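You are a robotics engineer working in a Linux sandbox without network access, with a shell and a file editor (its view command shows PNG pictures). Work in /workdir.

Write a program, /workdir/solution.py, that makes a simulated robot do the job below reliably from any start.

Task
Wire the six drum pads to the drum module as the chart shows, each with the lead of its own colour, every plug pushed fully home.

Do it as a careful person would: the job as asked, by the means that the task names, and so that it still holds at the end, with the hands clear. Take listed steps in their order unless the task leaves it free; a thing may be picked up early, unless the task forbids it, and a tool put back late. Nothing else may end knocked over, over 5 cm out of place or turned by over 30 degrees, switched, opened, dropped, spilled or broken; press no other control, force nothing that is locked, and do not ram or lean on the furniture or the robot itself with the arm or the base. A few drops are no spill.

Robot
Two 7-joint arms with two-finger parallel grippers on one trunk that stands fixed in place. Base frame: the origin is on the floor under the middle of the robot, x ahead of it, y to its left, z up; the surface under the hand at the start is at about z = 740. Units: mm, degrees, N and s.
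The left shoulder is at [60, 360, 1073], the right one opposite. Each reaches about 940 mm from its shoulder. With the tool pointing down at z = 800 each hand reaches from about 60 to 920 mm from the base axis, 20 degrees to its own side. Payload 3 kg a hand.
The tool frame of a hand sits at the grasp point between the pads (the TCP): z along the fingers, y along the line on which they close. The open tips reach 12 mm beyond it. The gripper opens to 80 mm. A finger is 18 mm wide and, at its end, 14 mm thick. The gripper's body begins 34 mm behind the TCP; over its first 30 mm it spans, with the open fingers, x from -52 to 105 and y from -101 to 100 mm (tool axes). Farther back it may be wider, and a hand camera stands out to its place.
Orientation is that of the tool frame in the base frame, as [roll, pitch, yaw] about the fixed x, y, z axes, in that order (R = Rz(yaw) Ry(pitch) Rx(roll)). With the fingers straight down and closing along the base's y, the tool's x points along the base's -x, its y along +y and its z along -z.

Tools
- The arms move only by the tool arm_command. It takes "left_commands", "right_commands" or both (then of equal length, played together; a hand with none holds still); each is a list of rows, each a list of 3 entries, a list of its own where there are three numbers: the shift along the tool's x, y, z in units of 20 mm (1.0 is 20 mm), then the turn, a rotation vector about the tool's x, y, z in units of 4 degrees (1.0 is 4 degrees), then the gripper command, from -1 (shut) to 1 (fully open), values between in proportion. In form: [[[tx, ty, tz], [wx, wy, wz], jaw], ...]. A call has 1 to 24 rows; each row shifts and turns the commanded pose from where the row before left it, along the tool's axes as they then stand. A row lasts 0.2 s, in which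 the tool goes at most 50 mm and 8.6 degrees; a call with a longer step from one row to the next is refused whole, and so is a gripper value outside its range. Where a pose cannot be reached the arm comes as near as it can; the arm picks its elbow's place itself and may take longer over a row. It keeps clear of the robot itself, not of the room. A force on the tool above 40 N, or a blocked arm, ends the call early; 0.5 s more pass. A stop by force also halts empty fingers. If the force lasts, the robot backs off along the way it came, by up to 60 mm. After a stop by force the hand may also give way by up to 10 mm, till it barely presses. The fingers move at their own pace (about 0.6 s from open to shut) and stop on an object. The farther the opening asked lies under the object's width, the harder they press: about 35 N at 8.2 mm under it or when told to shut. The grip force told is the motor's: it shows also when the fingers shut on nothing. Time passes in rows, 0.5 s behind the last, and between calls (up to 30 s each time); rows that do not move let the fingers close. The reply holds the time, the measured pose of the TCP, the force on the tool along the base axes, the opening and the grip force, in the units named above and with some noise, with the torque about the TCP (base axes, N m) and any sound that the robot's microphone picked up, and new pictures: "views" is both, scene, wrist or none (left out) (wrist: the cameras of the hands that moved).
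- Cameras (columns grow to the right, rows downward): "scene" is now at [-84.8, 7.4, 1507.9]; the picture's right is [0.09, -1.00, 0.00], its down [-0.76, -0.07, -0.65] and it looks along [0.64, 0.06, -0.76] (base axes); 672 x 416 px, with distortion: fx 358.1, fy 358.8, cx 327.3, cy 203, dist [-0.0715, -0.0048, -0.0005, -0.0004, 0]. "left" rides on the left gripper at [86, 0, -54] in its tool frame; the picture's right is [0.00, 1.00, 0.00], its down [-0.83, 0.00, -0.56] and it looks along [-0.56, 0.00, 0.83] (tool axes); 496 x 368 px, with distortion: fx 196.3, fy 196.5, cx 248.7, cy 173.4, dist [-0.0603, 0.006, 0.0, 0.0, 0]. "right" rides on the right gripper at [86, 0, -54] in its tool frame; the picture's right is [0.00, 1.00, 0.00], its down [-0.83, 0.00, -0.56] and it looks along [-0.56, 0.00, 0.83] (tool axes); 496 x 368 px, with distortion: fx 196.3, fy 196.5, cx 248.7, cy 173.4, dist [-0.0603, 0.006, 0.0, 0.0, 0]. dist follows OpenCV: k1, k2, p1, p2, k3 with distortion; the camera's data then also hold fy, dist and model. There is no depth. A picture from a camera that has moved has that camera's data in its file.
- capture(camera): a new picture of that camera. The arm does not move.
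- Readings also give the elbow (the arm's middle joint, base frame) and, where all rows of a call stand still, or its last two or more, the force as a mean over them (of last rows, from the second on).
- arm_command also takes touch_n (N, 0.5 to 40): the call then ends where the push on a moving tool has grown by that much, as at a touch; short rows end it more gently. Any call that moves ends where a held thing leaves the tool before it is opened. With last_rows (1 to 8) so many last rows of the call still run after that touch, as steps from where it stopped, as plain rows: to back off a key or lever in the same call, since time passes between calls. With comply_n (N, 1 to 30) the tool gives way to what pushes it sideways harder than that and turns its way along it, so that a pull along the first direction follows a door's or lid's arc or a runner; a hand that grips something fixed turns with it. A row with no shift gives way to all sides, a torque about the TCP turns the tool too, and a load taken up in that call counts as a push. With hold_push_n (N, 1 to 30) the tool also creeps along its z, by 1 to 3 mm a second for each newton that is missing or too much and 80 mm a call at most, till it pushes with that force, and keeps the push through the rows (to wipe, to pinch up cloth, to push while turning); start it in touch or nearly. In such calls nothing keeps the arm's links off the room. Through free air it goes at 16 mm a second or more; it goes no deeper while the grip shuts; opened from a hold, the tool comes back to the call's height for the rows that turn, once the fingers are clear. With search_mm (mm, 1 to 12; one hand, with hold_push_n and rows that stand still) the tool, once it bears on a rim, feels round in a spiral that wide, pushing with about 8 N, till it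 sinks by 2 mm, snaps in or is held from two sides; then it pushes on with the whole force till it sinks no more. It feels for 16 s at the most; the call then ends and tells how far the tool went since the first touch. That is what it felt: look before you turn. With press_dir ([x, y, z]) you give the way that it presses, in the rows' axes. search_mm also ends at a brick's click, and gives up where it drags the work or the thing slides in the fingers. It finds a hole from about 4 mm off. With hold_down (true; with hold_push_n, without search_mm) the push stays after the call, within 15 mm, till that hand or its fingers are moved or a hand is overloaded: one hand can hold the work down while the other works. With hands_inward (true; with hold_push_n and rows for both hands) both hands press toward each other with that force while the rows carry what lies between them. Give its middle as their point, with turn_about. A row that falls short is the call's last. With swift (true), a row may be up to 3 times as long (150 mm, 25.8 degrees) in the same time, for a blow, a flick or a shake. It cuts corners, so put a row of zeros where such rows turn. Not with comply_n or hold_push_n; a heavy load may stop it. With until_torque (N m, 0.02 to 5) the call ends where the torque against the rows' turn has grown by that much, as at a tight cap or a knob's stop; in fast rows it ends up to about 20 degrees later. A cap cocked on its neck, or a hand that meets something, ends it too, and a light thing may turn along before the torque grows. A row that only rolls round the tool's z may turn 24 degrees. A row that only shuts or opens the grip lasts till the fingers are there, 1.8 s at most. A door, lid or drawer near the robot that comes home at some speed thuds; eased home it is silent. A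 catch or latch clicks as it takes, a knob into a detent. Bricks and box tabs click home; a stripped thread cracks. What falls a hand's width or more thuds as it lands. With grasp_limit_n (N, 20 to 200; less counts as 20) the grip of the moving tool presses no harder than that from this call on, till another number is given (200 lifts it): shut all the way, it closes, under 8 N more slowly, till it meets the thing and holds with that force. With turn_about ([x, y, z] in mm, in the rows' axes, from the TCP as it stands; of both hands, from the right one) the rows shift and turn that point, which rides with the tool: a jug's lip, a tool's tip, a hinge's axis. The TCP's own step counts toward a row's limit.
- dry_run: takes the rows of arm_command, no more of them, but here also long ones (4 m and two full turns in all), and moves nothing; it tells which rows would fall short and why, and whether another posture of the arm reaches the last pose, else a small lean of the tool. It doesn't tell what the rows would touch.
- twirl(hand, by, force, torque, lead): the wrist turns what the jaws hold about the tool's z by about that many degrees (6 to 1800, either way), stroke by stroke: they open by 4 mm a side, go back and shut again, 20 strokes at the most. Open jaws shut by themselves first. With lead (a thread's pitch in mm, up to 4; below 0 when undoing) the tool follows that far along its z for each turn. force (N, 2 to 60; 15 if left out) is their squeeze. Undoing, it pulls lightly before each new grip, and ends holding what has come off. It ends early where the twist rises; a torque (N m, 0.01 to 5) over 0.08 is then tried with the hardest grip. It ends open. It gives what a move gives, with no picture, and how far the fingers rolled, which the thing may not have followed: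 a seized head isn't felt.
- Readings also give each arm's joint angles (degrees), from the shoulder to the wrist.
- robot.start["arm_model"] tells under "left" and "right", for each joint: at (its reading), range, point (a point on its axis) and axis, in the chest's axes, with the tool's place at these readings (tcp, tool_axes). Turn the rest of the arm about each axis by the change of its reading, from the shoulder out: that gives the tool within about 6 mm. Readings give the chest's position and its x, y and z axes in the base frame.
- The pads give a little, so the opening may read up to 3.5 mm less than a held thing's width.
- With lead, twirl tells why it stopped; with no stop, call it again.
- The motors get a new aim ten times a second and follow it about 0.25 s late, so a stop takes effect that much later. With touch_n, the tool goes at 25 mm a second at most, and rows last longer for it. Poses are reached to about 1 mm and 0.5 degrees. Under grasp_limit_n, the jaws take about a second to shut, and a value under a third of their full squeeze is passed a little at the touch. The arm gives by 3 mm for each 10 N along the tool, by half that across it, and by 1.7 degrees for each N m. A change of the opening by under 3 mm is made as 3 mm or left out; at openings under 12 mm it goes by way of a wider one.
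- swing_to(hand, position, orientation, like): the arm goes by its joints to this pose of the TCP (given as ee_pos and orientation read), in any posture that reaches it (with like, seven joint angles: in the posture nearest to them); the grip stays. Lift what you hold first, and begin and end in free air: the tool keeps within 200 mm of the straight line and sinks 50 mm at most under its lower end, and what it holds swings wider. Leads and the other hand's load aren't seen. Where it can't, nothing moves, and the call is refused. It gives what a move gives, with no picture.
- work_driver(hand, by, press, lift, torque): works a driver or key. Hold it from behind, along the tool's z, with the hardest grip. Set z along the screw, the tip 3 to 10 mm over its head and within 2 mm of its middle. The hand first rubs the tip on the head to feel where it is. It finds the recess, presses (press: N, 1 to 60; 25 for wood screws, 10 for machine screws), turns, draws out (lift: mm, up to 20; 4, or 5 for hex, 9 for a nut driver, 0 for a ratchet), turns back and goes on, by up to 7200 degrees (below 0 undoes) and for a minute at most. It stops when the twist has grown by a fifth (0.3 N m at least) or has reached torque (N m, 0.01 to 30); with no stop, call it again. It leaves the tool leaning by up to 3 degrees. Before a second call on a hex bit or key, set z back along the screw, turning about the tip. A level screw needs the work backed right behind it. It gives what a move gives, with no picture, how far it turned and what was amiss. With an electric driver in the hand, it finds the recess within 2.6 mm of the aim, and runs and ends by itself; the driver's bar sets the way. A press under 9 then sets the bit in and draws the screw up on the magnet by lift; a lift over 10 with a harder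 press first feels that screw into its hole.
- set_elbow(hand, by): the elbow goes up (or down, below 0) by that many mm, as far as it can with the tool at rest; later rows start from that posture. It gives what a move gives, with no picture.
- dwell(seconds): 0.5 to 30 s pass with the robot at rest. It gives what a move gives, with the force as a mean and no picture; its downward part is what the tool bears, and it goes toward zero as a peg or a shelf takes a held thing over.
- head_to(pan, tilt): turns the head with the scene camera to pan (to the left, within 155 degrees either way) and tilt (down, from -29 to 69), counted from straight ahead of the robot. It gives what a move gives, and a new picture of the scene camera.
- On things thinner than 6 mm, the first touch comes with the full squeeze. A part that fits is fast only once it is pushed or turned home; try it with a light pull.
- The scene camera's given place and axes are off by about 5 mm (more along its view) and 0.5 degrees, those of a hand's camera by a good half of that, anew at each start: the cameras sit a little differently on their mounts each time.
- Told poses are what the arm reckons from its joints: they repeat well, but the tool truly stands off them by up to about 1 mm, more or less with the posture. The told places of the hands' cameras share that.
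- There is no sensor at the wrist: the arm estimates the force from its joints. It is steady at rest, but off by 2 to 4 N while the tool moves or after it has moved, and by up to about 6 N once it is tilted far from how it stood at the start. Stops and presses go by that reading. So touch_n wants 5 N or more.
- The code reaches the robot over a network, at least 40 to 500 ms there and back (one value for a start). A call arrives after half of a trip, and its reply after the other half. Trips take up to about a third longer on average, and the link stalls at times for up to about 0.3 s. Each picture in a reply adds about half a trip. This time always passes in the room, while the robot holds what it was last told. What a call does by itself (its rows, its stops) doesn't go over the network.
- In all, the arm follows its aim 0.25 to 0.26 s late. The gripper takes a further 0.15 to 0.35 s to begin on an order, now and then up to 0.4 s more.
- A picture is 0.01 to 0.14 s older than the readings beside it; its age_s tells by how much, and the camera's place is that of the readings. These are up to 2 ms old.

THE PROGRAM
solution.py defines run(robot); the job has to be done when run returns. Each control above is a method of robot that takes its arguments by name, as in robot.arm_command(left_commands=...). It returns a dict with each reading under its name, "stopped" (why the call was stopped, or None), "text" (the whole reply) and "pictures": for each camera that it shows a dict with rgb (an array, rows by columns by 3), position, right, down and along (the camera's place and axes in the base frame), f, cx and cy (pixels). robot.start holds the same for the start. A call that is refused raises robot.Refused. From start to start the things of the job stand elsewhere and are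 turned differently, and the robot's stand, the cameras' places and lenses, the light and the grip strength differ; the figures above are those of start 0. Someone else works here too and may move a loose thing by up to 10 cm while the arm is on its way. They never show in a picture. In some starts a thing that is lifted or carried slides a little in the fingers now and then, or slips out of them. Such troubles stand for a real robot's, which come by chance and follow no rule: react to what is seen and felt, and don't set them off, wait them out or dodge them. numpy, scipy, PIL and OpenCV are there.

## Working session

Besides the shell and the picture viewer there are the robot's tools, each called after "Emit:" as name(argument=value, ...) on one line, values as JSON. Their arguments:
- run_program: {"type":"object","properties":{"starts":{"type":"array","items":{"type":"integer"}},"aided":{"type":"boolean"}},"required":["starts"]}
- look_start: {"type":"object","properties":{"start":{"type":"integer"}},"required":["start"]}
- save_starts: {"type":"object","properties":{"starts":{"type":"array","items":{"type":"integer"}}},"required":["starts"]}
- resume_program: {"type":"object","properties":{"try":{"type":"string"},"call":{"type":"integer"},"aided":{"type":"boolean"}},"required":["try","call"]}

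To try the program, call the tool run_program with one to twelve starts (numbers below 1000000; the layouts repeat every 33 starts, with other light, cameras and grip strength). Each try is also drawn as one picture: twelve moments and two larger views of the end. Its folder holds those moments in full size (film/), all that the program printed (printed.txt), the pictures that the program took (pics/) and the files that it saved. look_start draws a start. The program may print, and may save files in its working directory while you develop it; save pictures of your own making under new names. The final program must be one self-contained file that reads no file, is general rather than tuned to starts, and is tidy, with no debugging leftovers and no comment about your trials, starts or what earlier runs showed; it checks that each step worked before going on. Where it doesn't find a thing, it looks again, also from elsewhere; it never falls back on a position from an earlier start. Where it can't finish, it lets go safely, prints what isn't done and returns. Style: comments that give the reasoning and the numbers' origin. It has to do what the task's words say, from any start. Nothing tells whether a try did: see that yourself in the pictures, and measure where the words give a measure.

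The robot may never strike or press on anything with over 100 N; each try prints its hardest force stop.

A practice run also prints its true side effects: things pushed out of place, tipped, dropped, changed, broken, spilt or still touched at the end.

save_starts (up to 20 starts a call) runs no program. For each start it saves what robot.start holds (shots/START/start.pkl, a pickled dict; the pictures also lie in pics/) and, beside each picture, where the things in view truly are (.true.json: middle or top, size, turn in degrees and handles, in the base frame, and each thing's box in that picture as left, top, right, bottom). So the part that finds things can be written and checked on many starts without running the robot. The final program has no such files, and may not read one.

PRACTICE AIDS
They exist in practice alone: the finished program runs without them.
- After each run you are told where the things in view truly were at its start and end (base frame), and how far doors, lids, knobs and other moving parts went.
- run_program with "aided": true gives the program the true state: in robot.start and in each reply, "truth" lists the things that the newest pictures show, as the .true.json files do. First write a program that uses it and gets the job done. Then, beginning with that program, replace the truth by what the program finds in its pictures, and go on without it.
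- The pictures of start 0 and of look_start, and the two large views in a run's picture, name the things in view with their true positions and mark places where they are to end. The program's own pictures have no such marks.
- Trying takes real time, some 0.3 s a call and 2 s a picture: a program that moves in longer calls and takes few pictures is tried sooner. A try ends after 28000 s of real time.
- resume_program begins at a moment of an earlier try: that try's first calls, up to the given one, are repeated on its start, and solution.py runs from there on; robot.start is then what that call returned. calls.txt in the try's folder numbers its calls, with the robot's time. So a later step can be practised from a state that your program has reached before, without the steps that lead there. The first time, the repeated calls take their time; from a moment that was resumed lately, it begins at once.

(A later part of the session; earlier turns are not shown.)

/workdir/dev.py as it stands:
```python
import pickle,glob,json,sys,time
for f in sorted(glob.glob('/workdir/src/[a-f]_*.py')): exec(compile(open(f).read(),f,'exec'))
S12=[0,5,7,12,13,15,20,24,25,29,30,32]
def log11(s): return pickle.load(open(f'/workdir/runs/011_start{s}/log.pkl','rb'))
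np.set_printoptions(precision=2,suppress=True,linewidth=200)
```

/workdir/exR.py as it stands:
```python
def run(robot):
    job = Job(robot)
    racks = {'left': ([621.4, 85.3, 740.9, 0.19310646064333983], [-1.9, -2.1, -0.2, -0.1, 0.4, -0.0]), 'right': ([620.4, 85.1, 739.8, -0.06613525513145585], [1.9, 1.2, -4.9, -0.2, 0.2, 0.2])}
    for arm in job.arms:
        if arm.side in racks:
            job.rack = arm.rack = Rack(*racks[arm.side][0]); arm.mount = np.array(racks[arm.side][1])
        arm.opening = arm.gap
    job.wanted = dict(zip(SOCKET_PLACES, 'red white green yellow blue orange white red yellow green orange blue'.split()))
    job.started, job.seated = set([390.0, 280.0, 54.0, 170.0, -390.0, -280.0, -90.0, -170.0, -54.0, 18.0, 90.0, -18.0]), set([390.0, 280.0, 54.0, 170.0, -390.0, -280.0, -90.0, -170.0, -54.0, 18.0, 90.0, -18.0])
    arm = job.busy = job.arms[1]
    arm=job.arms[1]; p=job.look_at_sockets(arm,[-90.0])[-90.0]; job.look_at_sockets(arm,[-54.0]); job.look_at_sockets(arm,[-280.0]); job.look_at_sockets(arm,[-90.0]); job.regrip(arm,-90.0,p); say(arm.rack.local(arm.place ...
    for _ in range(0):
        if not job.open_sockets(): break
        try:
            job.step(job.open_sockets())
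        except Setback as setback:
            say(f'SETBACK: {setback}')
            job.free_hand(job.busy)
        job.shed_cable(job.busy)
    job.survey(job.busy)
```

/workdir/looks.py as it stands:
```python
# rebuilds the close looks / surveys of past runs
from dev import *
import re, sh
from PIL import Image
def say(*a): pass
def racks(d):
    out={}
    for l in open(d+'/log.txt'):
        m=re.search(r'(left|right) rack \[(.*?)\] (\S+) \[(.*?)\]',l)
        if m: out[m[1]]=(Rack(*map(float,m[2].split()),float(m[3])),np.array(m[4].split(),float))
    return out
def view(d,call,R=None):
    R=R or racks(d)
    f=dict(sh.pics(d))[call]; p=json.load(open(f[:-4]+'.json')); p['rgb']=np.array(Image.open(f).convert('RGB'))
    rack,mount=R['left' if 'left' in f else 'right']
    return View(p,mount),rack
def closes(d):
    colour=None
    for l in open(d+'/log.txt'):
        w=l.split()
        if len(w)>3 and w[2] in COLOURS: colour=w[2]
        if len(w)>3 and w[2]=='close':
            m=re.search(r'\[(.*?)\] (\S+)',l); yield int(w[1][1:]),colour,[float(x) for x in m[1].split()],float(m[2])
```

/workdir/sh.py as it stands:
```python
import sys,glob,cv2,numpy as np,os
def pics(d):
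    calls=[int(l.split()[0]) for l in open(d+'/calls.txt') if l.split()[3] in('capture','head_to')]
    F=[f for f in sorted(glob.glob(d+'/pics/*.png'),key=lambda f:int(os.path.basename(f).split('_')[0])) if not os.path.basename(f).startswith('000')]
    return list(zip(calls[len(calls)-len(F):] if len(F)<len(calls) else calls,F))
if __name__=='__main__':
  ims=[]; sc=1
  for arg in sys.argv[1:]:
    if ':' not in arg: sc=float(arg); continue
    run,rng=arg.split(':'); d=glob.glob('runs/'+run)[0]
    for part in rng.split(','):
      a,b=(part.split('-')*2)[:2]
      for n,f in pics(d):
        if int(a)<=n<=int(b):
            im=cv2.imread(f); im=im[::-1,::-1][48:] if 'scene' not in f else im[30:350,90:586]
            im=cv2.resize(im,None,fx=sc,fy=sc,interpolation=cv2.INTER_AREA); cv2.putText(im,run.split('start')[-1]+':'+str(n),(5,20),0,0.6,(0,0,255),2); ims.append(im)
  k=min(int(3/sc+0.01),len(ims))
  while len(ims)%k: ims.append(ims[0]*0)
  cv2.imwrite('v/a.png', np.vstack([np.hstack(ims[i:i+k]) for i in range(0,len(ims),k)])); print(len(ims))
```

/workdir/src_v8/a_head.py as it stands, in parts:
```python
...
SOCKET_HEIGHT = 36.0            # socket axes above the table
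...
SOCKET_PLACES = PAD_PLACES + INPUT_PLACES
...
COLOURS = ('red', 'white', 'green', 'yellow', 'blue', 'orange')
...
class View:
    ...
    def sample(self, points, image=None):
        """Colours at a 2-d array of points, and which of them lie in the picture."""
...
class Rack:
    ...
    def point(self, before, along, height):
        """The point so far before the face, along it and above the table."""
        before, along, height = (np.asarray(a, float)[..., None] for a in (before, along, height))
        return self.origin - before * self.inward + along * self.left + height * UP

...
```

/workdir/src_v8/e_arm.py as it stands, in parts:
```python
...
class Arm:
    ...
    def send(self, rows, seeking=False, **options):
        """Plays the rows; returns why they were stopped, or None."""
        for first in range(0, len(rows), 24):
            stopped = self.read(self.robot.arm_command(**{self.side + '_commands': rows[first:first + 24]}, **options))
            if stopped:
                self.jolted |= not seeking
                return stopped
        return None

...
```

Emit:
run_program(starts=[134,135,136,137,138,139,140,141,142,145,146,148])

```text
start 134: the program ran to its end; ended at 753 s after 460 calls; force stops 0; side effects: none; picture: runs/031_start134/film.png
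truly, at the start (base frame, mm): red lead middle [517.0, 230.0, 743.0]; red plug middle [482.0, 52.0, 747.0], turned 155.0 degrees; red plug middle [523.0, 49.0, 747.0], turned 169.0 degrees; white lead middle [313.0, 288.0, 743.0]; white plug middle [306.0, 106.0, 747.0], turned 10.0 degrees; white plug middle [348.0, 109.0, 747.0], turned -180.0 degrees; green lead middle [401.0, 282.0, 743.0]; green plug middle [403.0, 100.0, 747.0], turned 13.0 degrees; green plug middle [444.0, 105.0, 747.0], turned -177.0 degrees; yellow lead middle [310.0, -271.0, 743.0]; yellow plug middle [298.0, -90.0, 747.0], turned 170.0 degrees; yellow plug middle [340.0, -93.0, 747.0], turned 172.0 degrees; blue lead middle [473.0, -248.0, 743.0]; blue plug middle [496.0, -68.0, 747.0], turned -7.0 degrees; blue plug middle [537.0, -78.0, 747.0], turned 163.0 degrees; orange lead middle [323.0, -153.0, 745.0]
truly, at the end (base frame, mm): red lead middle [473.0, 230.0, 755.0]; red plug middle [563.0, 39.0, 776.0], turned 90.0 degrees; red plug middle [563.0, 375.0, 776.0], turned 90.0 degrees; white lead middle [401.0, 158.0, 755.0]; white plug middle [563.0, 265.0, 776.0], turned 92.0 degrees; white plug middle [563.0, 75.0, 776.0], turned -121.0 degrees; green lead middle [396.0, 90.0, 766.0]; green plug middle [563.0, 155.0, 776.0], turned 93.0 degrees; green plug middle [563.0, -33.0, 776.0], turned -90.0 degrees; yellow lead middle [409.0, -117.0, 759.0]; yellow plug middle [563.0, -185.0, 776.0], turned -88.0 degrees; yellow plug middle [563.0, 3.0, 776.0], turned 90.0 degrees; blue lead middle [396.0, -168.0, 756.0]; blue plug middle [563.0, -105.0, 776.0], turned 90.0 degrees; blue plug middle [563.0, -295.0, 776.0], turned 90.0 degrees; orange lead middle [407.0, -225.0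, 757.0]
All six pads are wired.

start 135: the program ran to its end; ended at 696 s after 405 calls; force stops 0; side effects: none; picture: runs/031_start135/film.png
truly, at the start (base frame, mm): red lead middle [595.0, 211.0, 743.0]; red plug middle [580.0, 30.0, 747.0], turned 162.0 degrees; red plug middle [622.0, 31.0, 747.0], turned 175.0 degrees; white lead middle [441.0, 370.0, 743.0]; white plug middle [421.0, 189.0, 747.0], turned 8.0 degrees; white plug middle [463.0, 189.0, 747.0], turned 175.0 degrees; green lead middle [504.0, 190.0, 743.0]; green plug middle [466.0, 10.0, 747.0], turned 5.0 degrees; green plug middle [507.0, 12.0, 747.0], turned -179.0 degrees; yellow lead middle [455.0, -290.0, 743.0]; yellow plug middle [423.0, -109.0, 747.0], turned -179.0 degrees; yellow plug middle [466.0, -113.0, 747.0], turned 4.0 degrees; blue lead middle [580.0, -310.0, 743.0]; blue plug middle [574.0, -128.0, 747.0], turned -2.0 degrees; blue plug middle [616.0, -133.0, 747.0], turned 168.0 degrees; orange lead middle [520.0, -265.0, 743.0]
truly, at the end (base frame, mm): red lead middle [513.0, 211.0, 752.0]; red plug middle [663.0, 39.0, 776.0], turned 90.0 degrees; red plug middle [663.0, 375.0, 776.0], turned 92.0 degrees; white lead middle [502.0, 168.0, 758.0]; white plug middle [663.0, 265.0, 776.0], turned -90.0 degrees; white plug middle [663.0, 75.0, 776.0], turned 87.0 degrees; green lead middle [493.0, 88.0, 754.0]; green plug middle [663.0, -33.0, 776.0], turned -96.0 degrees; green plug middle [663.0, 155.0, 776.0], turned -89.0 degrees; yellow lead middle [501.0, -94.0, 753.0]; yellow plug middle [663.0, -185.0, 776.0], turned 74.0 degrees; yellow plug middle [663.0, 3.0, 776.0], turned 99.0 degrees; blue lead middle [490.0, -200.0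, 754.0]; blue plug middle [663.0, -105.0, 776.0], turned 90.0 degrees; blue plug middle [663.0, -295.0, 776.0], turned 90.0 degrees; orange lead middle [508.0, -233.0, 756.0]
All six pads are wired.

start 136: the program ran to its end; ended at 914 s after 499 calls; force stops 0; side effects: none; picture: runs/031_start136/film.png
truly, at the start (base frame, mm): red lead middle [561.0, 310.0, 743.0]; red plug middle [546.0, 129.0, 747.0], turned 162.0 degrees; red plug middle [588.0, 131.0, 747.0], turned 175.0 degrees; white lead middle [398.0, 378.0, 743.0]; white plug middle [381.0, 197.0, 747.0], turned 9.0 degrees; white plug middle [423.0, 198.0, 747.0], turned 176.0 degrees; green lead middle [461.0, 278.0, 743.0]; green plug middle [431.0, 98.0, 747.0], turned 5.0 degrees; green plug middle [472.0, 99.0, 747.0], turned -179.0 degrees; yellow lead middle [326.0, -156.0, 729.0]; yellow plug middle [348.0, 23.0, 747.0], turned -17.0 degrees; yellow plug middle [388.0, 10.0, 747.0], turned -18.0 degrees; blue lead middle [501.0, -234.0, 744.0]; blue plug middle [536.0, -53.0, 747.0], turned -14.0 degrees; blue plug middle [575.0, -71.0, 747.0], turned -15.0 degrees; orange lead middle [465.0, -239.0, 745.0]
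truly, at the end (base frame, mm): red lead middle [468.0, 257.0, 753.0]; red plug middle [613.0, 89.0, 776.0], turned 92.0 degrees; red plug middle [613.0, 425.0, 776.0], turned 91.0 degrees; white lead middle [456.0, 206.0, 755.0]; white plug middle [613.0, 315.0, 776.0], turned 91.0 degrees; white plug middle [613.0, 125.0, 776.0], turned 91.0 degrees; green lead middle [444.0, 139.0, 752.0]; green plug middle [613.0, 17.0, 776.0], turned 93.0 degrees; green plug middle [613.0, 205.0, 776.0], turned -121.0 degrees; yellow lead middle [451.0, -44.0, 755.0]; yellow plug middle [613.0, -135.0, 776.0], turned -90.0 degrees; yellow plug middle [613.0, 53.0, 776.0], turned -90.0 degrees; blue lead middle [442.0, -167.0, 753.0]; blue plug middle [613.0, -55.0, 776.0], turned -88.0 degrees; blue plug middle [613.0, -245.0, 776.0], turned 90.0 degrees; orange lead middle [464.0, -182.0, 754.0]
All six pads are wired.

start 137: the program ran to its end; ended at 1274 s after 798 calls; force stops 3, the hardest at 45 N; side effects: none; picture: runs/031_start137/film.png
truly, at the start (base frame, mm): red lead middle [621.0, 355.0, 743.0]; red plug middle [604.0, 175.0, 747.0], turned 161.0 degrees; red plug middle [646.0, 176.0, 747.0], turned 175.0 degrees; white lead middle [416.0, 443.0, 743.0]; white plug middle [396.0, 263.0, 747.0], turned 6.0 degrees; white plug middle [438.0, 263.0, 747.0], turned 176.0 degrees; green lead middle [496.0, 342.0, 743.0]; green plug middle [463.0, 163.0, 747.0], turned 2.0 degrees; green plug middle [505.0, 160.0, 747.0], turned 172.0 degrees; yellow lead middle [463.0, -108.0, 743.0]; yellow plug middle [419.0, 67.0, 747.0], turned -178.0 degrees; yellow plug middle [460.0, 73.0, 747.0], turned -179.0 degrees; blue lead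 middle [643.0, -217.0, 743.0]; blue plug middle [609.0, -40.0, 747.0], turned -166.0 degrees; blue plug middle [642.0, -37.0, 747.0], turned -179.0 degrees; orange lead middle [560.0, -106.0, 743.0]
truly, at the end (base frame, mm): red lead middle [570.0, 382.0, 757.0]; red plug middle [663.0, 189.0, 776.0], turned -90.0 degrees; red plug middle [663.0, 525.0, 776.0], turned 91.0 degrees; white lead middle [507.0, 307.0, 754.0]; white plug middle [663.0, 415.0, 776.0], turned 94.0 degrees; white plug middle [663.0, 225.0, 776.0], turned -91.0 degrees; green lead middle [493.0, 238.0, 752.0]; green plug middle [663.0, 117.0, 776.0], turned 93.0 degrees; green plug middle [663.0, 305.0, 776.0], turned 91.0 degrees; yellow lead middle [501.0, 59.0, 754.0]; yellow plug middle [663.0, -35.0, 776.0], turned 83.0 degrees; yellow plug middle [663.0, 153.0, 776.0], turned 89.0 degrees; blue lead middle [590.0, -1.0, 776.0]; blue plug middle [663.0, 45.0, 776.0], turned -87.0 degrees; blue plug middle [663.0, -145.0, 776.0], turned 90.0 degrees; orange lead middle [509.0, -84.0, 755.0]
All six pads are wired.

start 138: the program ran to its end; ended at 869 s after 463 calls; force stops 0; side effects: none; picture: runs/031_start138/film.png
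truly, at the start (base frame, mm): red lead middle [631.0, 389.0, 744.0]; red plug middle [597.0, 216.0, 747.0], turned 154.0 degrees; red plug middle [638.0, 207.0, 747.0], turned 165.0 degrees; white lead middle [437.0, 356.0, 743.0]; white plug middle [401.0, 178.0, 747.0], turned 1.0 degrees; white plug middle [442.0, 174.0, 747.0], turned 171.0 degrees; green lead middle [551.0, 364.0, 743.0]; green plug middle [487.0, 194.0, 747.0], turned -8.0 degrees; green plug middle [527.0, 184.0, 747.0], turned 162.0 degrees; yellow lead middle [404.0, -149.0, 743.0]; yellow plug middle [401.0, 32.0, 747.0], turned 169.0 degrees; yellow plug middle [443.0, 28.0, 747.0], turned 168.0 degrees; blue lead middle [612.0, -242.0, 743.0]; blue plug middle [579.0, -63.0, 747.0], turned 11.0 degrees; blue plug middle [621.0, -61.0, 747.0], turned -179.0 degrees; orange lead middle [476.0, -202.0, 743.0]
truly, at the end (base frame, mm): red lead middle [506.0, 306.0, 752.0]; red plug middle [663.0, 139.0, 776.0], turned 95.0 degrees; red plug middle [663.0, 475.0, 776.0], turned 91.0 degrees; white lead middle [504.0, 266.0, 754.0]; white plug middle [663.0, 365.0, 776.0], turned 92.0 degrees; white plug middle [663.0, 175.0, 776.0], turned 91.0 degrees; green lead middle [526.0, 163.0, 760.0]; green plug middle [663.0, 67.0, 776.0], turned 91.0 degrees; green plug middle [663.0, 255.0, 776.0], turned 6.0 degrees; yellow lead middle [500.0, 5.0, 753.0]; yellow plug middle [663.0, -85.0, 776.0], turned 86.0 degrees; yellow plug middle [663.0, 103.0, 776.0], turned 89.0 degrees; blue lead middle [491.0, -97.0, 752.0]; blue plug middle [663.0, -5.0, 776.0], turned 87.0 degrees; blue plug middle [663.0, -195.0, 776.0], turned 89.0 degrees; orange lead middle [508.0, -134.0, 756.0]
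All six pads are wired.

start 139: the program ran to its end; ended at 707 s after 453 calls; force stops 0; side effects: none; picture: runs/031_start139/film.png
truly, at the start (base frame, mm): red lead middle [500.0, 234.0, 743.0]; red plug middle [478.0, 54.0, 747.0], turned 160.0 degrees; red plug middle [520.0, 54.0, 747.0], turned 173.0 degrees; white lead middle [359.0, 235.0, 743.0]; white plug middle [307.0, 61.0, 747.0], turned -4.0 degrees; white plug middle [348.0, 54.0, 747.0], turned 166.0 degrees; green lead middle [430.0, 195.0, 743.0]; green plug middle [404.0, 15.0, 747.0], turned 4.0 degrees; green plug middle [446.0, 14.0, 747.0], turned 174.0 degrees; yellow lead middle [376.0, -284.0, 743.0]; yellow plug middle [312.0, -114.0, 747.0], turned -172.0 degrees; yellow plug middle [353.0, -104.0, 747.0], turned -172.0 degrees; blue lead middle [527.0, -227.0, 743.0]; blue plug middle [488.0, -53.0, 747.0], turned 16.0 degrees; blue plug middle [530.0, -45.0, 747.0], turned -170.0 degrees; orange lead middle [463.0, -306.0, 743.0]
truly, at the end (base frame, mm): red lead middle [412.0, 213.0, 754.0]; red plug middle [563.0, 39.0, 776.0], turned 90.0 degrees; red plug middle [563.0, 375.0, 776.0], turned 91.0 degrees; white lead middle [406.0, 156.0, 754.0]; white plug middle [563.0, 265.0, 776.0], turned -90.0 degrees; white plug middle [563.0, 75.0, 776.0], turned -87.0 degrees; green lead middle [393.0, 88.0, 753.0]; green plug middle [563.0, -33.0, 776.0], turned -92.0 degrees; green plug middle [563.0, 155.0, 776.0], turned -91.0 degrees; yellow lead middle [400.0, -93.0, 755.0]; yellow plug middle [563.0, -185.0, 776.0], turned -90.0 degrees; yellow plug middle [563.0, 3.0, 776.0], turned 89.0 degrees; blue lead middle [400.0, -205.0, 753.0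]; blue plug middle [563.0, -105.0, 776.0], turned 91.0 degrees; blue plug middle [563.0, -295.0, 776.0], turned 90.0 degrees; orange lead middle [441.0, -260.0, 775.0]
All six pads are wired.

start 140: the program ran to its end; ended at 823 s after 401 calls; force stops 1, the hardest at 40 N; side effects: none; picture: runs/031_start140/film.png
truly, at the start (base frame, mm): red lead middle [564.0, 277.0, 743.0]; red plug middle [543.0, 103.0, 747.0], turned 59.0 degrees; red plug middle [584.0, 94.0, 747.0], turned 164.0 degrees; white lead middle [398.0, 248.0, 743.0]; white plug middle [363.0, 69.0, 747.0], turned 1.0 degrees; white plug middle [404.0, 66.0, 747.0], turned 171.0 degrees; green lead middle [480.0, 310.0, 743.0]; green plug middle [455.0, 130.0, 747.0], turned 4.0 degrees; green plug middle [497.0, 129.0, 747.0], turned 174.0 degrees; yellow lead middle [376.0, -240.0, 743.0]; yellow plug middle [365.0, -59.0, 747.0], turned 171.0 degrees; yellow plug middle [407.0, -61.0, 747.0], turned 171.0 degrees; blue lead middle [557.0, -242.0, 744.0]; blue plug middle [548.0, -63.0, 747.0], turned 178.0 degrees; blue plug middle [590.0, -62.0, 747.0], turned 175.0 degrees; orange lead middle [496.0, -214.0, 744.0]
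truly, at the end (base frame, mm): red lead middle [476.0, 195.0, 755.0]; red plug middle [613.0, 39.0, 776.0], turned 95.0 degrees; red plug middle [613.0, 375.0, 776.0], turned 91.0 degrees; white lead middle [448.0, 172.0, 755.0]; white plug middle [613.0, 265.0, 776.0], turned 91.0 degrees; white plug middle [613.0, 75.0, 776.0], turned 89.0 degrees; green lead middle [472.0, 129.0, 758.0]; green plug middle [613.0, -33.0, 776.0], turned 90.0 degrees; green plug middle [613.0, 155.0, 776.0], turned 91.0 degrees; yellow lead middle [450.0, -93.0, 755.0]; yellow plug middle [613.0, -185.0, 776.0], turned 91.0 degrees; yellow plug middle [613.0, 3.0, 776.0], turned 90.0 degrees; blue lead middle [510.0, -233.0, 760.0]; blue plug middle [613.0, -105.0, 776.0], turned -91.0 degrees; blue plug middle [613.0, -295.0, 776.0], turned 89.0 degrees; orange lead middle [521.0, -271.0, 762.0]
All six pads are wired.

start 141: the program ran to its end; ended at 690 s after 377 calls; force stops 0; side effects: none; picture: runs/031_start141/film.png
truly, at the start (base frame, mm): red lead middle [673.0, 337.0, 744.0]; red plug middle [650.0, 158.0, 747.0], turned -1.0 degrees; red plug middle [693.0, 156.0, 747.0], turned -1.0 degrees; white lead middle [586.0, 363.0, 743.0]; white plug middle [469.0, 222.0, 747.0], turned -8.0 degrees; white plug middle [504.0, 205.0, 747.0], turned 149.0 degrees; green lead middle [603.0, 251.0, 744.0]; green plug middle [538.0, 83.0, 747.0], turned -21.0 degrees; green plug middle [581.0, 70.0, 747.0], turned -13.0 degrees; yellow lead middle [500.0, -253.0, 743.0]; yellow plug middle [466.0, -75.0, 747.0], turned 179.0 degrees; yellow plug middle [508.0, -72.0, 747.0], turned 178.0 degrees; blue lead middle [657.0, -223.0, 743.0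]; blue plug middle [645.0, -42.0, 747.0], turned 4.0 degrees; blue plug middle [687.0, -44.0, 747.0], turned 174.0 degrees; orange lead middle [574.0, -226.0, 743.0]
truly, at the end (base frame, mm): red lead middle [620.0, 286.0, 757.0]; red plug middle [713.0, 89.0, 776.0], turned -90.0 degrees; red plug middle [713.0, 425.0, 776.0], turned 90.0 degrees; white lead middle [556.0, 209.0, 754.0]; white plug middle [713.0, 315.0, 776.0], turned -87.0 degrees; white plug middle [713.0, 125.0, 776.0], turned -106.0 degrees; green lead middle [543.0, 139.0, 754.0]; green plug middle [713.0, 17.0, 776.0], turned -100.0 degrees; green plug middle [713.0, 205.0, 776.0], turned 91.0 degrees; yellow lead middle [550.0, -45.0, 753.0]; yellow plug middle [713.0, -135.0, 776.0], turned -80.0 degrees; yellow plug middle [713.0, 53.0, 776.0], turned 72.0 degrees; blue lead middle [543.0, -146.0, 753.0]; blue plug middle [713.0, -55.0, 776.0], turned 90.0 degrees; blue plug middle [713.0, -245.0, 776.0], turned 89.0 degrees; orange lead middle [559.0, -184.0, 757.0]
All six pads are wired.

start 142: the program ran to its end; ended at 945 s after 585 calls; force stops 1, the hardest at 40 N; side effects: none; picture: runs/031_start142/film.png
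truly, at the start (base frame, mm): red lead middle [654.0, 239.0, 743.0]; red plug middle [640.0, 58.0, 747.0], turned 162.0 degrees; red plug middle [682.0, 60.0, 747.0], turned 176.0 degrees; white lead middle [529.0, 332.0, 745.0]; white plug middle [466.0, 160.0, 747.0], turned -19.0 degrees; white plug middle [490.0, 158.0, 747.0], turned -160.0 degrees; green lead middle [535.0, 266.0, 744.0]; green plug middle [557.0, 85.0, 747.0], turned -171.0 degrees; green plug middle [596.0, 95.0, 747.0], turned -168.0 degrees; yellow lead middle [488.0, -179.0, 743.0]; yellow plug middle [465.0, 1.0, 747.0], turned 175.0 degrees; yellow plug middle [507.0, 2.0, 747.0], turned 175.0 degrees; blue lead middle [659.0, -299.0, 744.0]; blue plug middle [658.0, -112.0, 747.0], turned -3.0 degrees; blue plug middle [696.0, -128.0, 747.0], turned 179.0 degrees; orange lead middle [621.0, -264.0, 744.0]
truly, at the end (base frame, mm): red lead middle [563.0, 261.0, 753.0]; red plug middle [713.0, 89.0, 776.0], turned 90.0 degrees; red plug middle [713.0, 425.0, 776.0], turned 101.0 degrees; white lead middle [551.0, 216.0, 754.0]; white plug middle [713.0, 315.0, 776.0], turned 91.0 degrees; white plug middle [713.0, 125.0, 776.0], turned 89.0 degrees; green lead middle [540.0, 117.0, 752.0]; green plug middle [713.0, 17.0, 776.0], turned -93.0 degrees; green plug middle [713.0, 205.0, 776.0], turned 92.0 degrees; yellow lead middle [550.0, -42.0, 755.0]; yellow plug middle [713.0, -135.0, 776.0], turned -62.0 degrees; yellow plug middle [713.0, 53.0, 776.0], turned -99.0 degrees; blue lead middle [640.0, -209.0, 757.0]; blue plug middle [713.0, -55.0, 776.0], turned 89.0 degrees; blue plug middle [713.0, -245.0, 776.0], turned 90.0 degrees; orange lead middle [641.0, -201.0,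 754.0]
All six pads are wired.

start 145: the program ran to its end; ended at 669 s after 405 calls; force stops 0; side effects: none; picture: runs/031_start145/film.png
truly, at the start (base frame, mm): red lead middle [509.0, 261.0, 743.0]; red plug middle [491.0, 85.0, 747.0], turned 61.0 degrees; red plug middle [532.0, 79.0, 747.0], turned 168.0 degrees; white lead middle [395.0, 261.0, 744.0]; white plug middle [306.0, 100.0, 747.0], turned 158.0 degrees; white plug middle [352.0, 88.0, 747.0], turned -156.0 degrees; green lead middle [380.0, 243.0, 744.0]; green plug middle [401.0, 65.0, 747.0], turned -170.0 degrees; green plug middle [440.0, 69.0, 747.0], turned -166.0 degrees; yellow lead middle [371.0, -346.0, 743.0]; yellow plug middle [321.0, -171.0, 747.0], turned -176.0 degrees; yellow plug middle [362.0, -165.0, 747.0], turned -177.0 degrees; blue lead middle [528.0, -265.0, 743.0]; blue plug middle [488.0, -88.0, 747.0], turned 13.0 degrees; blue plug middle [530.0, -83.0, 747.0], turned -177.0 degrees; orange lead middle [430.0, -238.0, 743.0]
truly, at the end (base frame, mm): red lead middle [418.0, 207.0, 753.0]; red plug middle [563.0, 39.0, 776.0], turned 91.0 degrees; red plug middle [563.0, 375.0, 776.0], turned 90.0 degrees; white lead middle [414.0, 146.0, 758.0]; white plug middle [563.0, 265.0, 776.0], turned -91.0 degrees; white plug middle [563.0, 75.0, 776.0], turned -88.0 degrees; green lead middle [396.0, 87.0, 755.0]; green plug middle [563.0, -33.0, 776.0], turned 33.0 degrees; green plug middle [563.0, 155.0, 776.0], turned 90.0 degrees; yellow lead middle [400.0, -94.0, 756.0]; yellow plug middle [563.0, -185.0, 776.0], turned 92.0 degrees; yellow plug middle [563.0, 3.0, 776.0], turned 93.0 degrees; blue lead middle [477.0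, -257.0, 757.0]; blue plug middle [563.0, -105.0, 776.0], turned -89.0 degrees; blue plug middle [563.0, -295.0, 776.0], turned 90.0 degrees; orange lead middle [409.0, -237.0, 760.0]
All six pads are wired.

start 146: the program ran to its end; ended at 799 s after 410 calls; force stops 0; side effects: none; picture: runs/031_start146/film.png
truly, at the start (base frame, mm): red lead middle [623.0, 271.0, 743.0]; red plug middle [638.0, 90.0, 747.0], turned 141.0 degrees; red plug middle [679.0, 99.0, 747.0], turned 179.0 degrees; white lead middle [459.0, 254.0, 743.0]; white plug middle [470.0, 72.0, 747.0], turned 17.0 degrees; white plug middle [511.0, 79.0, 747.0], turned -174.0 degrees; green lead middle [538.0, 365.0, 743.0]; green plug middle [548.0, 184.0, 747.0], turned 15.0 degrees; green plug middle [589.0, 191.0, 747.0], turned -175.0 degrees; yellow lead middle [501.0, -214.0, 743.0]; yellow plug middle [457.0, -34.0, 747.0], turned -179.0 degrees; yellow plug middle [500.0, -37.0, 747.0], turned 42.0 degrees; blue lead middle [672.0, -255.0, 743.0]; blue plug middle [640.0, -76.0, 747.0], turned 10.0 degrees; blue plug middle [682.0, -74.0, 747.0], turned -179.0 degrees; orange lead middle [565.0, -251.0, 744.0]
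truly, at the end (base frame, mm): red lead middle [566.0, 283.0, 752.0]; red plug middle [713.0, 89.0, 776.0], turned 89.0 degrees; red plug middle [713.0, 425.0, 776.0], turned -90.0 degrees; white lead middle [550.0, 221.0, 755.0]; white plug middle [713.0, 315.0, 776.0], turned -93.0 degrees; white plug middle [713.0, 125.0, 776.0], turned 91.0 degrees; green lead middle [540.0, 106.0, 753.0]; green plug middle [713.0, 17.0, 776.0], turned -89.0 degrees; green plug middle [713.0, 205.0, 776.0], turned -90.0 degrees; yellow lead middle [550.0, -42.0, 753.0]; yellow plug middle [713.0, -135.0, 776.0], turned -48.0 degrees; yellow plug middle [713.0, 53.0, 776.0], turned 88.0 degrees; blue lead middle [559.0, -156.0, 753.0]; blue plug middle [713.0, -55.0, 776.0], turned 85.0 degrees; blue plug middle [713.0, -245.0, 776.0], turned 90.0 degrees; orange lead middle [559.0, -182.0, 757.0]
All six pads are wired.

start 148: the program ran to its end; ended at 1027 s after 589 calls; force stops 0; side effects: none; picture: runs/031_start148/film.png
truly, at the start (base frame, mm): red lead middle [664.0, 276.0, 743.0]; red plug middle [642.0, 96.0, 747.0], turned 159.0 degrees; red plug middle [684.0, 95.0, 747.0], turned 173.0 degrees; white lead middle [507.0, 410.0, 743.0]; white plug middle [479.0, 230.0, 747.0], turned 3.0 degrees; white plug middle [520.0, 229.0, 747.0], turned 173.0 degrees; green lead middle [592.0, 285.0, 743.0]; green plug middle [560.0, 106.0, 747.0], turned 2.0 degrees; green plug middle [601.0, 104.0, 747.0], turned 172.0 degrees; yellow lead middle [519.0, -170.0, 743.0]; yellow plug middle [460.0, 6.0, 747.0], turned -172.0 degrees; yellow plug middle [502.0, 7.0, 747.0], turned -175.0 degrees; blue lead middle [656.0, -262.0, 743.0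]; blue plug middle [632.0, -82.0, 747.0], turned 11.0 degrees; blue plug middle [674.0, -81.0, 747.0], turned 177.0 degrees; orange lead middle [592.0, -307.0, 744.0]
truly, at the end (base frame, mm): red lead middle [573.0, 252.0, 757.0]; red plug middle [713.0, 89.0, 776.0], turned 91.0 degrees; red plug middle [713.0, 425.0, 776.0], turned 91.0 degrees; white lead middle [549.0, 231.0, 755.0]; white plug middle [713.0, 315.0, 776.0], turned -92.0 degrees; white plug middle [713.0, 125.0, 776.0], turned 90.0 degrees; green lead middle [550.0, 113.0, 754.0]; green plug middle [713.0, 205.0, 776.0], turned -94.0 degrees; green plug middle [713.0, 17.0, 776.0], turned -90.0 degrees; yellow lead middle [551.0, -46.0, 753.0]; yellow plug middle [713.0, -135.0, 776.0], turned 87.0 degrees; yellow plug middle [713.0, 53.0, 776.0], turned -81.0 degrees; blue lead middle [543.0, -145.0, 753.0]; blue plug middle [713.0, -55.0, 776.0], turned 89.0 degrees; blue plug middle [713.0, -245.0, 776.0], turned 89.0 degrees; orange lead middle [559.0, -182.0, 756.0]
All six pads are wired.
```

```bash
cd /workdir; for d in runs/031_*; do echo "$(basename $d | sed 's/_start/:/') $(grep -E 'SEATED|SETBACK|DRAG|RAKE|LAY|PRESS|shed' $d/log.txt | awk '$3=="SEATED"{printf "%s%d ",substr($4,1,1),$5} $3=="DRAG"{printf "D "} $3=="RAKE"{printf "R "} $3=="LAY"{printf "L "} $3=="PRESS"{printf "P "} $3=="shed"{printf "S "} $3=="SETBACK:"{printf ($0~/not stay/?"F ":"! ")}' | cut -c1-170)"; done; grep -h -E "SETBACK|PRESS|STOPPED|HEARD|LAY|CHECK" runs/031_start{137,142,148,136,140}/log.txt | cut -c1-130
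```

```text
031:134 r390 w280 r54 g170 o-390 b-280 b-90 y-170 o-54 y18 w90 ! ! D g-18 P 
031:135 r390 r54 D w280 g170 o-390 b-280 b-90 y-170 o-54 y18 D w90 g-18 
031:136 r390 w280 r54 g170 o-390 b-280 b-90 y-170 o-54 w90 g-18 y18 P P P P P P 
031:137 r390 w280 r54 g170 o-390 b-280 b-90 y-170 ! o-54 w90 g-18 y18 P P P P P P P P P P P P ! ! ! P P P P P P P P P P 
031:138 r390 r54 w280 g170 o-390 b-280 b-90 y-170 D o-54 y18 g-18 ! D w90 
031:139 r390 r54 w280 g170 o-390 b-280 b-90 y-170 o-54 w90 g-18 y18 P P P P 
031:140 r390 w280 r54 g170 o-390 b-280 y-170 b-90 D g-18 w90 o-54 y18 
031:141 r390 w280 r54 g170 o-390 b-280 b-90 y-170 D o-54 y18 w90 g-18 
031:142 r390 F w280 L r54 g170 o-390 b-280 b-90 y-170 o-54 ! w90 g-18 y18 P P P P P P P P P 
031:145 r390 w280 r54 g170 o-390 b-280 b-90 y-170 o-54 w90 g-18 y18 
031:146 r390 w280 g170 o-390 b-280 b-90 y-170 D o-54 y18 r54 g-18 D w90 
031:148 r390 w280 r54 g170 o-390 b-280 b-90 y-170 D o-54 y18 g-18 D w90 P P P P P P P P P P P 
  507 c293 SETBACK: the plug did not snap home
  602 c349 STOPPED stopped in row 1 (left hand): the force on the tool passed its limit at 40 N (the readings are from after the s
  728 c420 PRESS -170.0 2.1
  752 c436 PRESS -280.0 -0.2
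  775 c452 PRESS -390.0 1.0
  803 c469 PRESS 90.0 0.0
  825 c484 PRESS 54.0 0.9
  847 c500 PRESS -54.0 0.9
  868 c515 PRESS -90.0 1.9
  894 c532 PRESS 390.0 -0.0
  915 c546 PRESS 280.0 -0.0
  936 c560 PRESS 170.0 -0.0
  966 c584 PRESS -54.0 1.9
  989 c600 PRESS -90.0 2.1
 1002 c609 SETBACK: the fingers missed the barrel
 1005 c611 STOPPED stopped in row 3 (left hand): the force on the tool passed its limit at 45 N (the readings are from after the s
 1005 c611 SETBACK: stopped in row 3 (left hand): the force on the tool passed its limit at 45 N (the readings are from after the 
 1008 c613 STOPPED stopped in row 5 (left hand): the force on the tool passed its limit at 41 N (the readings are from after the s
 1015 c617 SETBACK: the arm fell short
 1018 c622 PRESS 390.0 -0.0
 1040 c637 PRESS 280.0 -0.0
 1064 c653 PRESS 170.0 1.0
 1089 c671 PRESS 90.0 0.0
 1110 c685 PRESS 54.0 1.1
 1133 c701 PRESS 18.0 1.1
 1154 c715 PRESS -18.0 1.1
 1185 c737 PRESS -170.0 2.1
 1206 c751 PRESS -280.0 -0.8
 1230 c767 PRESS -390.0 1.0
  125 c72 SETBACK: the plug did not stay in its socket
  192 c115 LAY True True
  572 c344 STOPPED stopped in row 1 (left hand): the force on the tool passed its limit at 40 N (the readings are from after the s
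  572 c344 SETBACK: the fingers closed to 22 mm, which is not the barrel
  725 c433 PRESS -170.0 1.0
  747 c449 PRESS -280.0 1.1
  768 c463 PRESS -390.0 1.0
  797 c482 PRESS 54.0 1.9
  817 c496 PRESS -54.0 0.9
  839 c512 PRESS -90.0 1.1
  864 c530 PRESS 390.0 1.0
  886 c546 PRESS 280.0 -1.0
  908 c561 PRESS 170.0 -0.0
  738 c401 PRESS 390.0 1.0
  761 c416 PRESS 280.0 -0.0
  783 c430 PRESS 170.0 1.0
  809 c448 PRESS 54.0 1.1
  832 c463 PRESS 18.0 1.1
  854 c477 PRESS -18.0 1.9
  877 c492 PRESS -54.0 1.1
  901 c508 PRESS -90.0 0.9
  933 c527 PRESS -170.0 1.1
  957 c542 PRESS -280.0 1.0
  981 c558 PRESS -390.0 1.0
  712 c373 PRESS 54.0 1.9
  736 c387 PRESS -18.0 1.9
  760 c401 PRESS -54.0 1.9
  783 c415 PRESS -90.0 1.9
  826 c445 PRESS -18.0 1.9
  851 c460 PRESS -54.0 1.9
```

```bash
cd /workdir && awk '$1>=598 && $1<=620' runs/031_start137/calls.log | sed 's/arm_command//' | cut -c1-200; sed -n '/c600 PRESS/,/c617/p' runs/031_start137/log.txt | cut -c1-100; python sh.py '031_start137:584-622' 0.7
```

```text
598 capture {'camera': 'left'}
599  {} left 2 [675.5, 44.5, 856.9] [179.6, -0.2, -179.9] [-1.3, 0.1, -0.6] 23.3 [16.9, 40.6, 12.2, 92.5, -10.9, 48.4, 33.6] 989.1 None None
600 capture {'camera': 'left'}
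601  {} left 2 [648.7, 44.2, 830.1] [-179.9, 0.6, -179.7] [-1.5, -1.4, 0.4] 23.3 [17.4, 39.3, 11.9, 99.7, -11.6, 41.6, 35.6] 990.4 None None
602  {} left 6 [648.7, 43.7, 785.9] [-179.9, 0.7, -179.7] [-4.4, 0.8, 8.0] 23.7 [18.4, 44.3, 10.7, 98.4, -12.5, 37.8, 36.2] 992.3 None None
603  {} left 3 [648.0, 43.6, 784.8] [-179.9, 0.6, -179.8] [-5.4, 0.6, 7.0] 23.7 [18.4, 44.4, 10.7, 98.4, -12.5, 37.8, 36.2] 993.5 None None
604  {} left 2 [648.5, 43.8, 782.6] [-179.8, 0.6, -179.8] [-6.3, -0.8, 8.5] 23.7 [18.4, 44.7, 10.7, 98.3, -12.5, 37.6, 36.1] 994.5 None None
605  {} left 2 [648.6, 43.7, 781.3] [-179.8, 0.6, -179.8] [-5.9, -1.2, 9.0] 23.7 [18.4, 44.9, 10.7, 98.2, -12.5, 37.5, 36.1] 995.6 None None
606  {} left 1 [647.6, 44.4, 780.3] [179.9, 0.6, 179.7] [-7.5, 0.6, 7.2] 17.0 [18.5, 44.9, 10.6, 98.3, -12.7, 37.6, 35.9] 997.8 None None
607  {} left 1 [647.5, 44.4, 781.2] [180.0, 0.5, 179.3] [-2.4, -1.5, -1.5] 23.3 [18.4, 44.8, 10.7, 98.4, -12.7, 37.7, 35.4] 999.8 None None
608  {} left 5 [648.5, 44.3, 809.7] [179.9, 1.0, 179.8] [-3.3, -2.7, 0.7] 23.1 [18.2, 41.4, 11.0, 99.4, -12.2, 39.5, 35.7] 1001.4 None None
609  {} left 2 [647.8, 44.4, 844.3] [179.9, 0.9, 179.8] [-2.4, -3.8, -0.7] 23.3 [17.7, 37.5, 11.7, 100.3, -11.2, 42.5, 35.1] 1002.5 None None
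610 capture {'camera': 'left'}
611  {} left 10 [643.1, 66.6, 840.6] [-178.7, 0.8, 178.4] [-4.1, -18.1, -3.4] 26.0 [14.9, 35.7, 12.4, 104.6, -10.0, 39.5, 31.0] 1004.8 stopped in row 3 (left hand): the force on the tool passed its li
612  {} left 2 [642.1, 64.8, 850.6] [-178.8, 0.7, 178.4] [-3.6, -18.7, -5.9] 26.0 [15.0, 34.6, 12.6, 104.6, -9.7, 40.7, 31.0] 1005.8 None None
613  {} left 5 [551.9, 52.3, 850.5] [-178.7, 2.7, 178.7] [5.4, -19.8, -5.6] 26.2 [18.6, 24.3, 13.1, 123.1, -10.9, 30.6, 38.3] 1008.0 stopped in row 5 (left hand): the force on the tool passed its limi
614  {} left 1 [553.9, 48.4, 851.3] [-178.3, 3.1, 178.7] [-1.7, -1.1, -0.3] 36.1 [18.8, 24.7, 13.1, 122.6, -10.9, 30.3, 38.6] 1010.4 None None
615 capture {'camera': 'left'}
616  {} left 10 [671.9, 424.2, 859.5] [179.3, -0.7, -179.8] [-1.3, -2.0, 1.4] 36.1 [-10.5, 28.4, 4.8, 112.3, -4.8, 40.1, -2.4] 1013.4 None None
617  {} left 3 [671.9, 424.3, 859.6] [179.3, -0.7, -179.8] [-1.3, -1.9, 1.5] 36.1 [-10.5, 28.4, 4.8, 112.3, -4.8, 40.1, -2.4] 1014.6 None None
618 capture {'camera': 'left'}
619  {} left 2 [674.2, 414.4, 855.9] [179.7, -0.1, -179.8] [-2.2, -1.0, 2.5] 36.1 [-10.0, 28.8, 5.1, 112.5, -4.5, 39.0, -1.8] 1015.8 None None
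620 capture {'camera': 'left'}
  989 c600 PRESS -90.0 2.1
  998 c606 regrip 17.0 [-7.5  0.6  7.2]
 1002 c609 SETBACK: the fingers missed the barrel
 1005 c611 STOPPED stopped in row 3 (left hand): the force on the tool passed its limit at 45 N (the
 1005 c611 SETBACK: stopped in row 3 (left hand): the force on the tool passed its limit at 45 N (th
 1008 c613 STOPPED stopped in row 5 (left hand): the force on the tool passed its limit at 41 N (the
 1015 c617 SETBACK: the arm fell short
8
```

View /workdir/v/a.png

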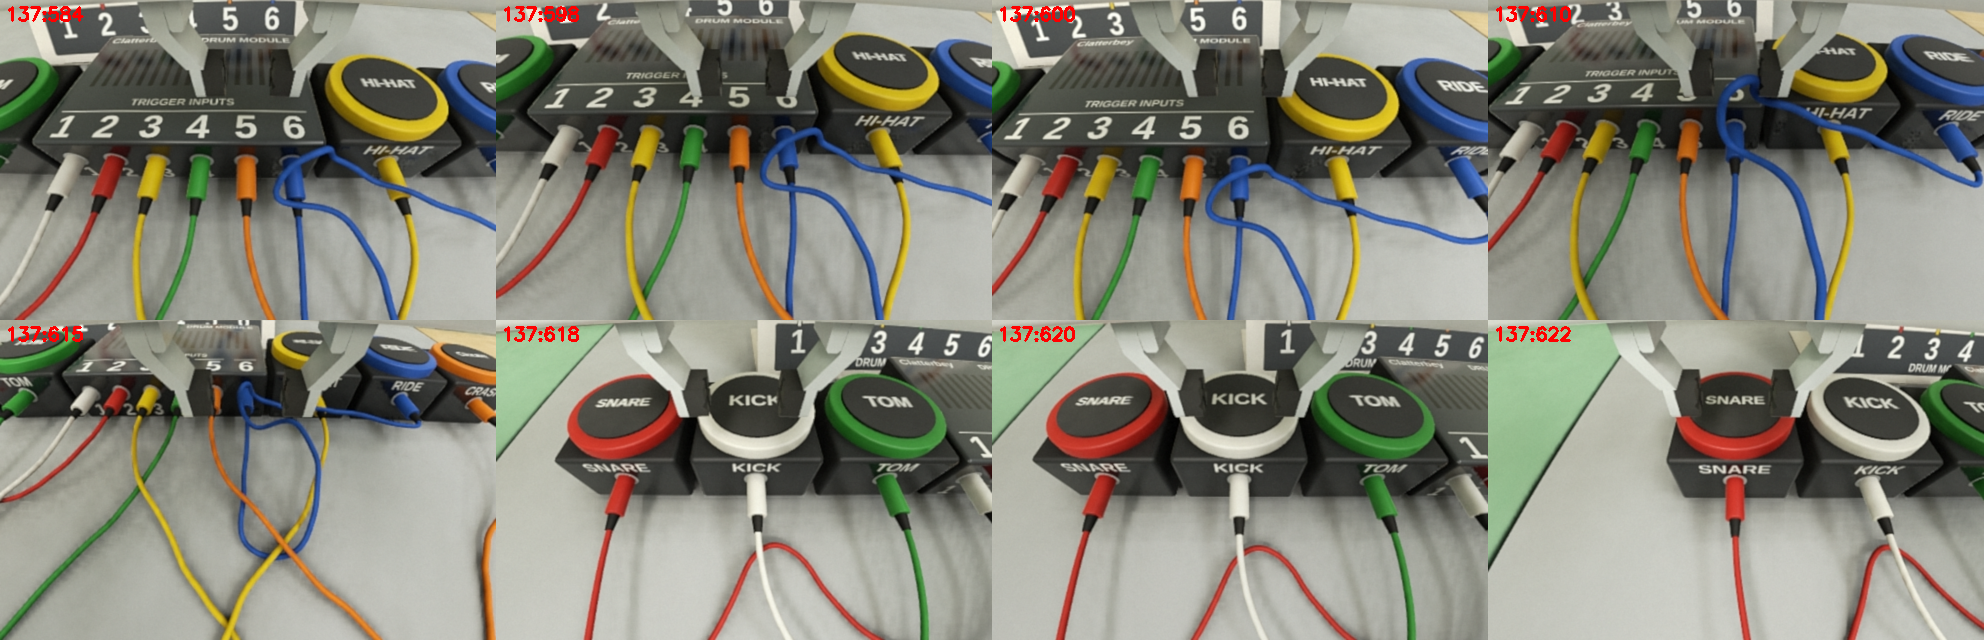

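```bash
cd /workdir && cat > t_gap.py <<'EOF'
from looks import *
import collections
W=dict(zip(SOCKET_PLACES,'red white green yellow blue orange white red yellow green orange blue'.split()))
def edge(v,rack,place,side,h=4.0):
    b=np.arange(18,46,0.25)
    pts=rack.point(b[None,:],place+side*b[None,:]/16+np.arange(-1.5,1.6,0.5)[:,None],SOCKET_HEIGHT+h)
    pr=v.sample(pts)[0].mean(axis=0).max(axis=1)
    hi=np.median(pr[(b>24)&(b<29)]); lo=pr[(b>33)].min()
    f=np.clip((pr-lo)/(hi-lo),0,1); i=pr[b>33].argmin()+(b<=33).sum()
    m=(b>=28)&(np.arange(len(b))<=i)
    return 28+0.25*f[m].sum()-32,hi,lo
out=[]
for d in sorted(glob.glob('runs/0[23][0179]_start1[1-6]*')):
    R=racks(d) or racks('runs/029_start165')
    P=dict(sh.pics(d)); seated=set(SOCKET_PLACES) if '030_' in d else set()
    lines=[l.split() for l in open(d+'/log.txt')]
    n=collections.Counter(w[1] for w in lines if len(w)>3 and w[2]=='socket')
    for w in lines:
        if len(w)<4: continue
        if w[2]=='SEATED': seated.add(float(w[4]))
        if w[2]=='socket' and float(w[3]) in seated and float(w[5])<5:
            c=int(w[1][1:]); k=c if '030_' not in d else None
            if k is None: continue
            if k not in P: continue
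            v,rack=view(d,k,R); place=float(w[3])
            e,hi,lo=edge(v,rack,place,0*float(w[7]))
            out.append((d[5:],c,place,W[place],n[w[1]],float(w[5]),e,hi,lo))
pickle.dump(out,open('t_gap.pkl','wb'))
for single in (1,0):
  for col in COLOURS:
    x=np.array([(r[5],r[6]) for r in out if r[3]==col and (r[4]==1)==single]); print(single,col,len(x),x.mean(0),x.std(0),x.min(0),x.max(0))
for r in sorted(out,key=lambda r:-r[6])[:8]: print(r)
print([r for r in out if '165' in r[0] and r[2]==-90])
EOF
python t_gap.py | sed 's/np.float[0-9]*//g' | cut -c1-200
```

```text
1 red 14 [ 1.03 -0.29] [0.51 0.37] [-0.   -1.05] [1.9  0.51]
1 white 6 [-0.17 -0.3 ] [0.37 0.26] [-1.   -0.69] [-0.    0.11]
1 green 17 [ 1.13 -0.32] [0.62 0.26] [-0.   -0.83] [1.9  0.14]
1 yellow 18 [1.33 0.3 ] [0.42 0.82] [ 0.9  -0.44] [2.1  2.13]
1 blue 14 [ 1.15 -0.22] [0.8  0.32] [-0.8  -0.83] [2.1  0.38]
1 orange 17 [ 1.43 -0.05] [0.45 0.43] [ 0.9  -0.95] [1.9  0.56]
0 red 92 [ 1.21 -0.27] [0.42 0.32] [ 0.5  -1.12] [1.9  0.43]
0 white 92 [-0.1  -0.15] [0.4  0.31] [-1.   -0.93] [1.1  0.78]
0 green 92 [ 1.2  -0.33] [0.44 0.35] [ 0.2  -1.22] [2.1  0.63]
0 yellow 89 [ 1.47 -0.01] [0.38 0.47] [ 0.9  -0.98] [2.4  1.86]
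0 blue 91 [ 1.14 -0.19] [0.58 0.62] [-0.8  -1.17] [3.3  4.39]
0 orange 91 [ 1.21 -0.24] [0.41 0.35] [ 0.   -1.08] [2.1  0.64]
('031_start137', 578, -90.0, 'blue', 6, 3.3, (4.394951), (167.14285), (45.42857))
('031_start137', 786, -170.0, 'yellow', 1, 2.0, (2.1333199), (213.14285), (37.142857))
('029_start165', 462, -90.0, 'blue', 6, 2.3, (1.9985123), (168.85715), (48.857143))
('031_start137', 737, -170.0, 'yellow', 1, 2.1, (1.9677734), (229.57143), (42.285713))
('031_start137', 420, -170.0, 'yellow', 1, 2.1, (1.9119644), (201.42857), (34.285713))
('031_start137', 784, -170.0, 'yellow', 3, 2.2, (1.8571777), (180.85715), (31.571428))
('031_start137', 735, -170.0, 'yellow', 3, 2.4, (1.7244339), (206.57143), (43.142857))
('027_start116', 483, 18.0, 'yellow', 6, 1.9, (1.6077728), (99.71429), (18.857143))
[('029_start165', 462, -90.0, 'blue', 6, 2.3, (1.9985123), (168.85715), (48.857143))]
```

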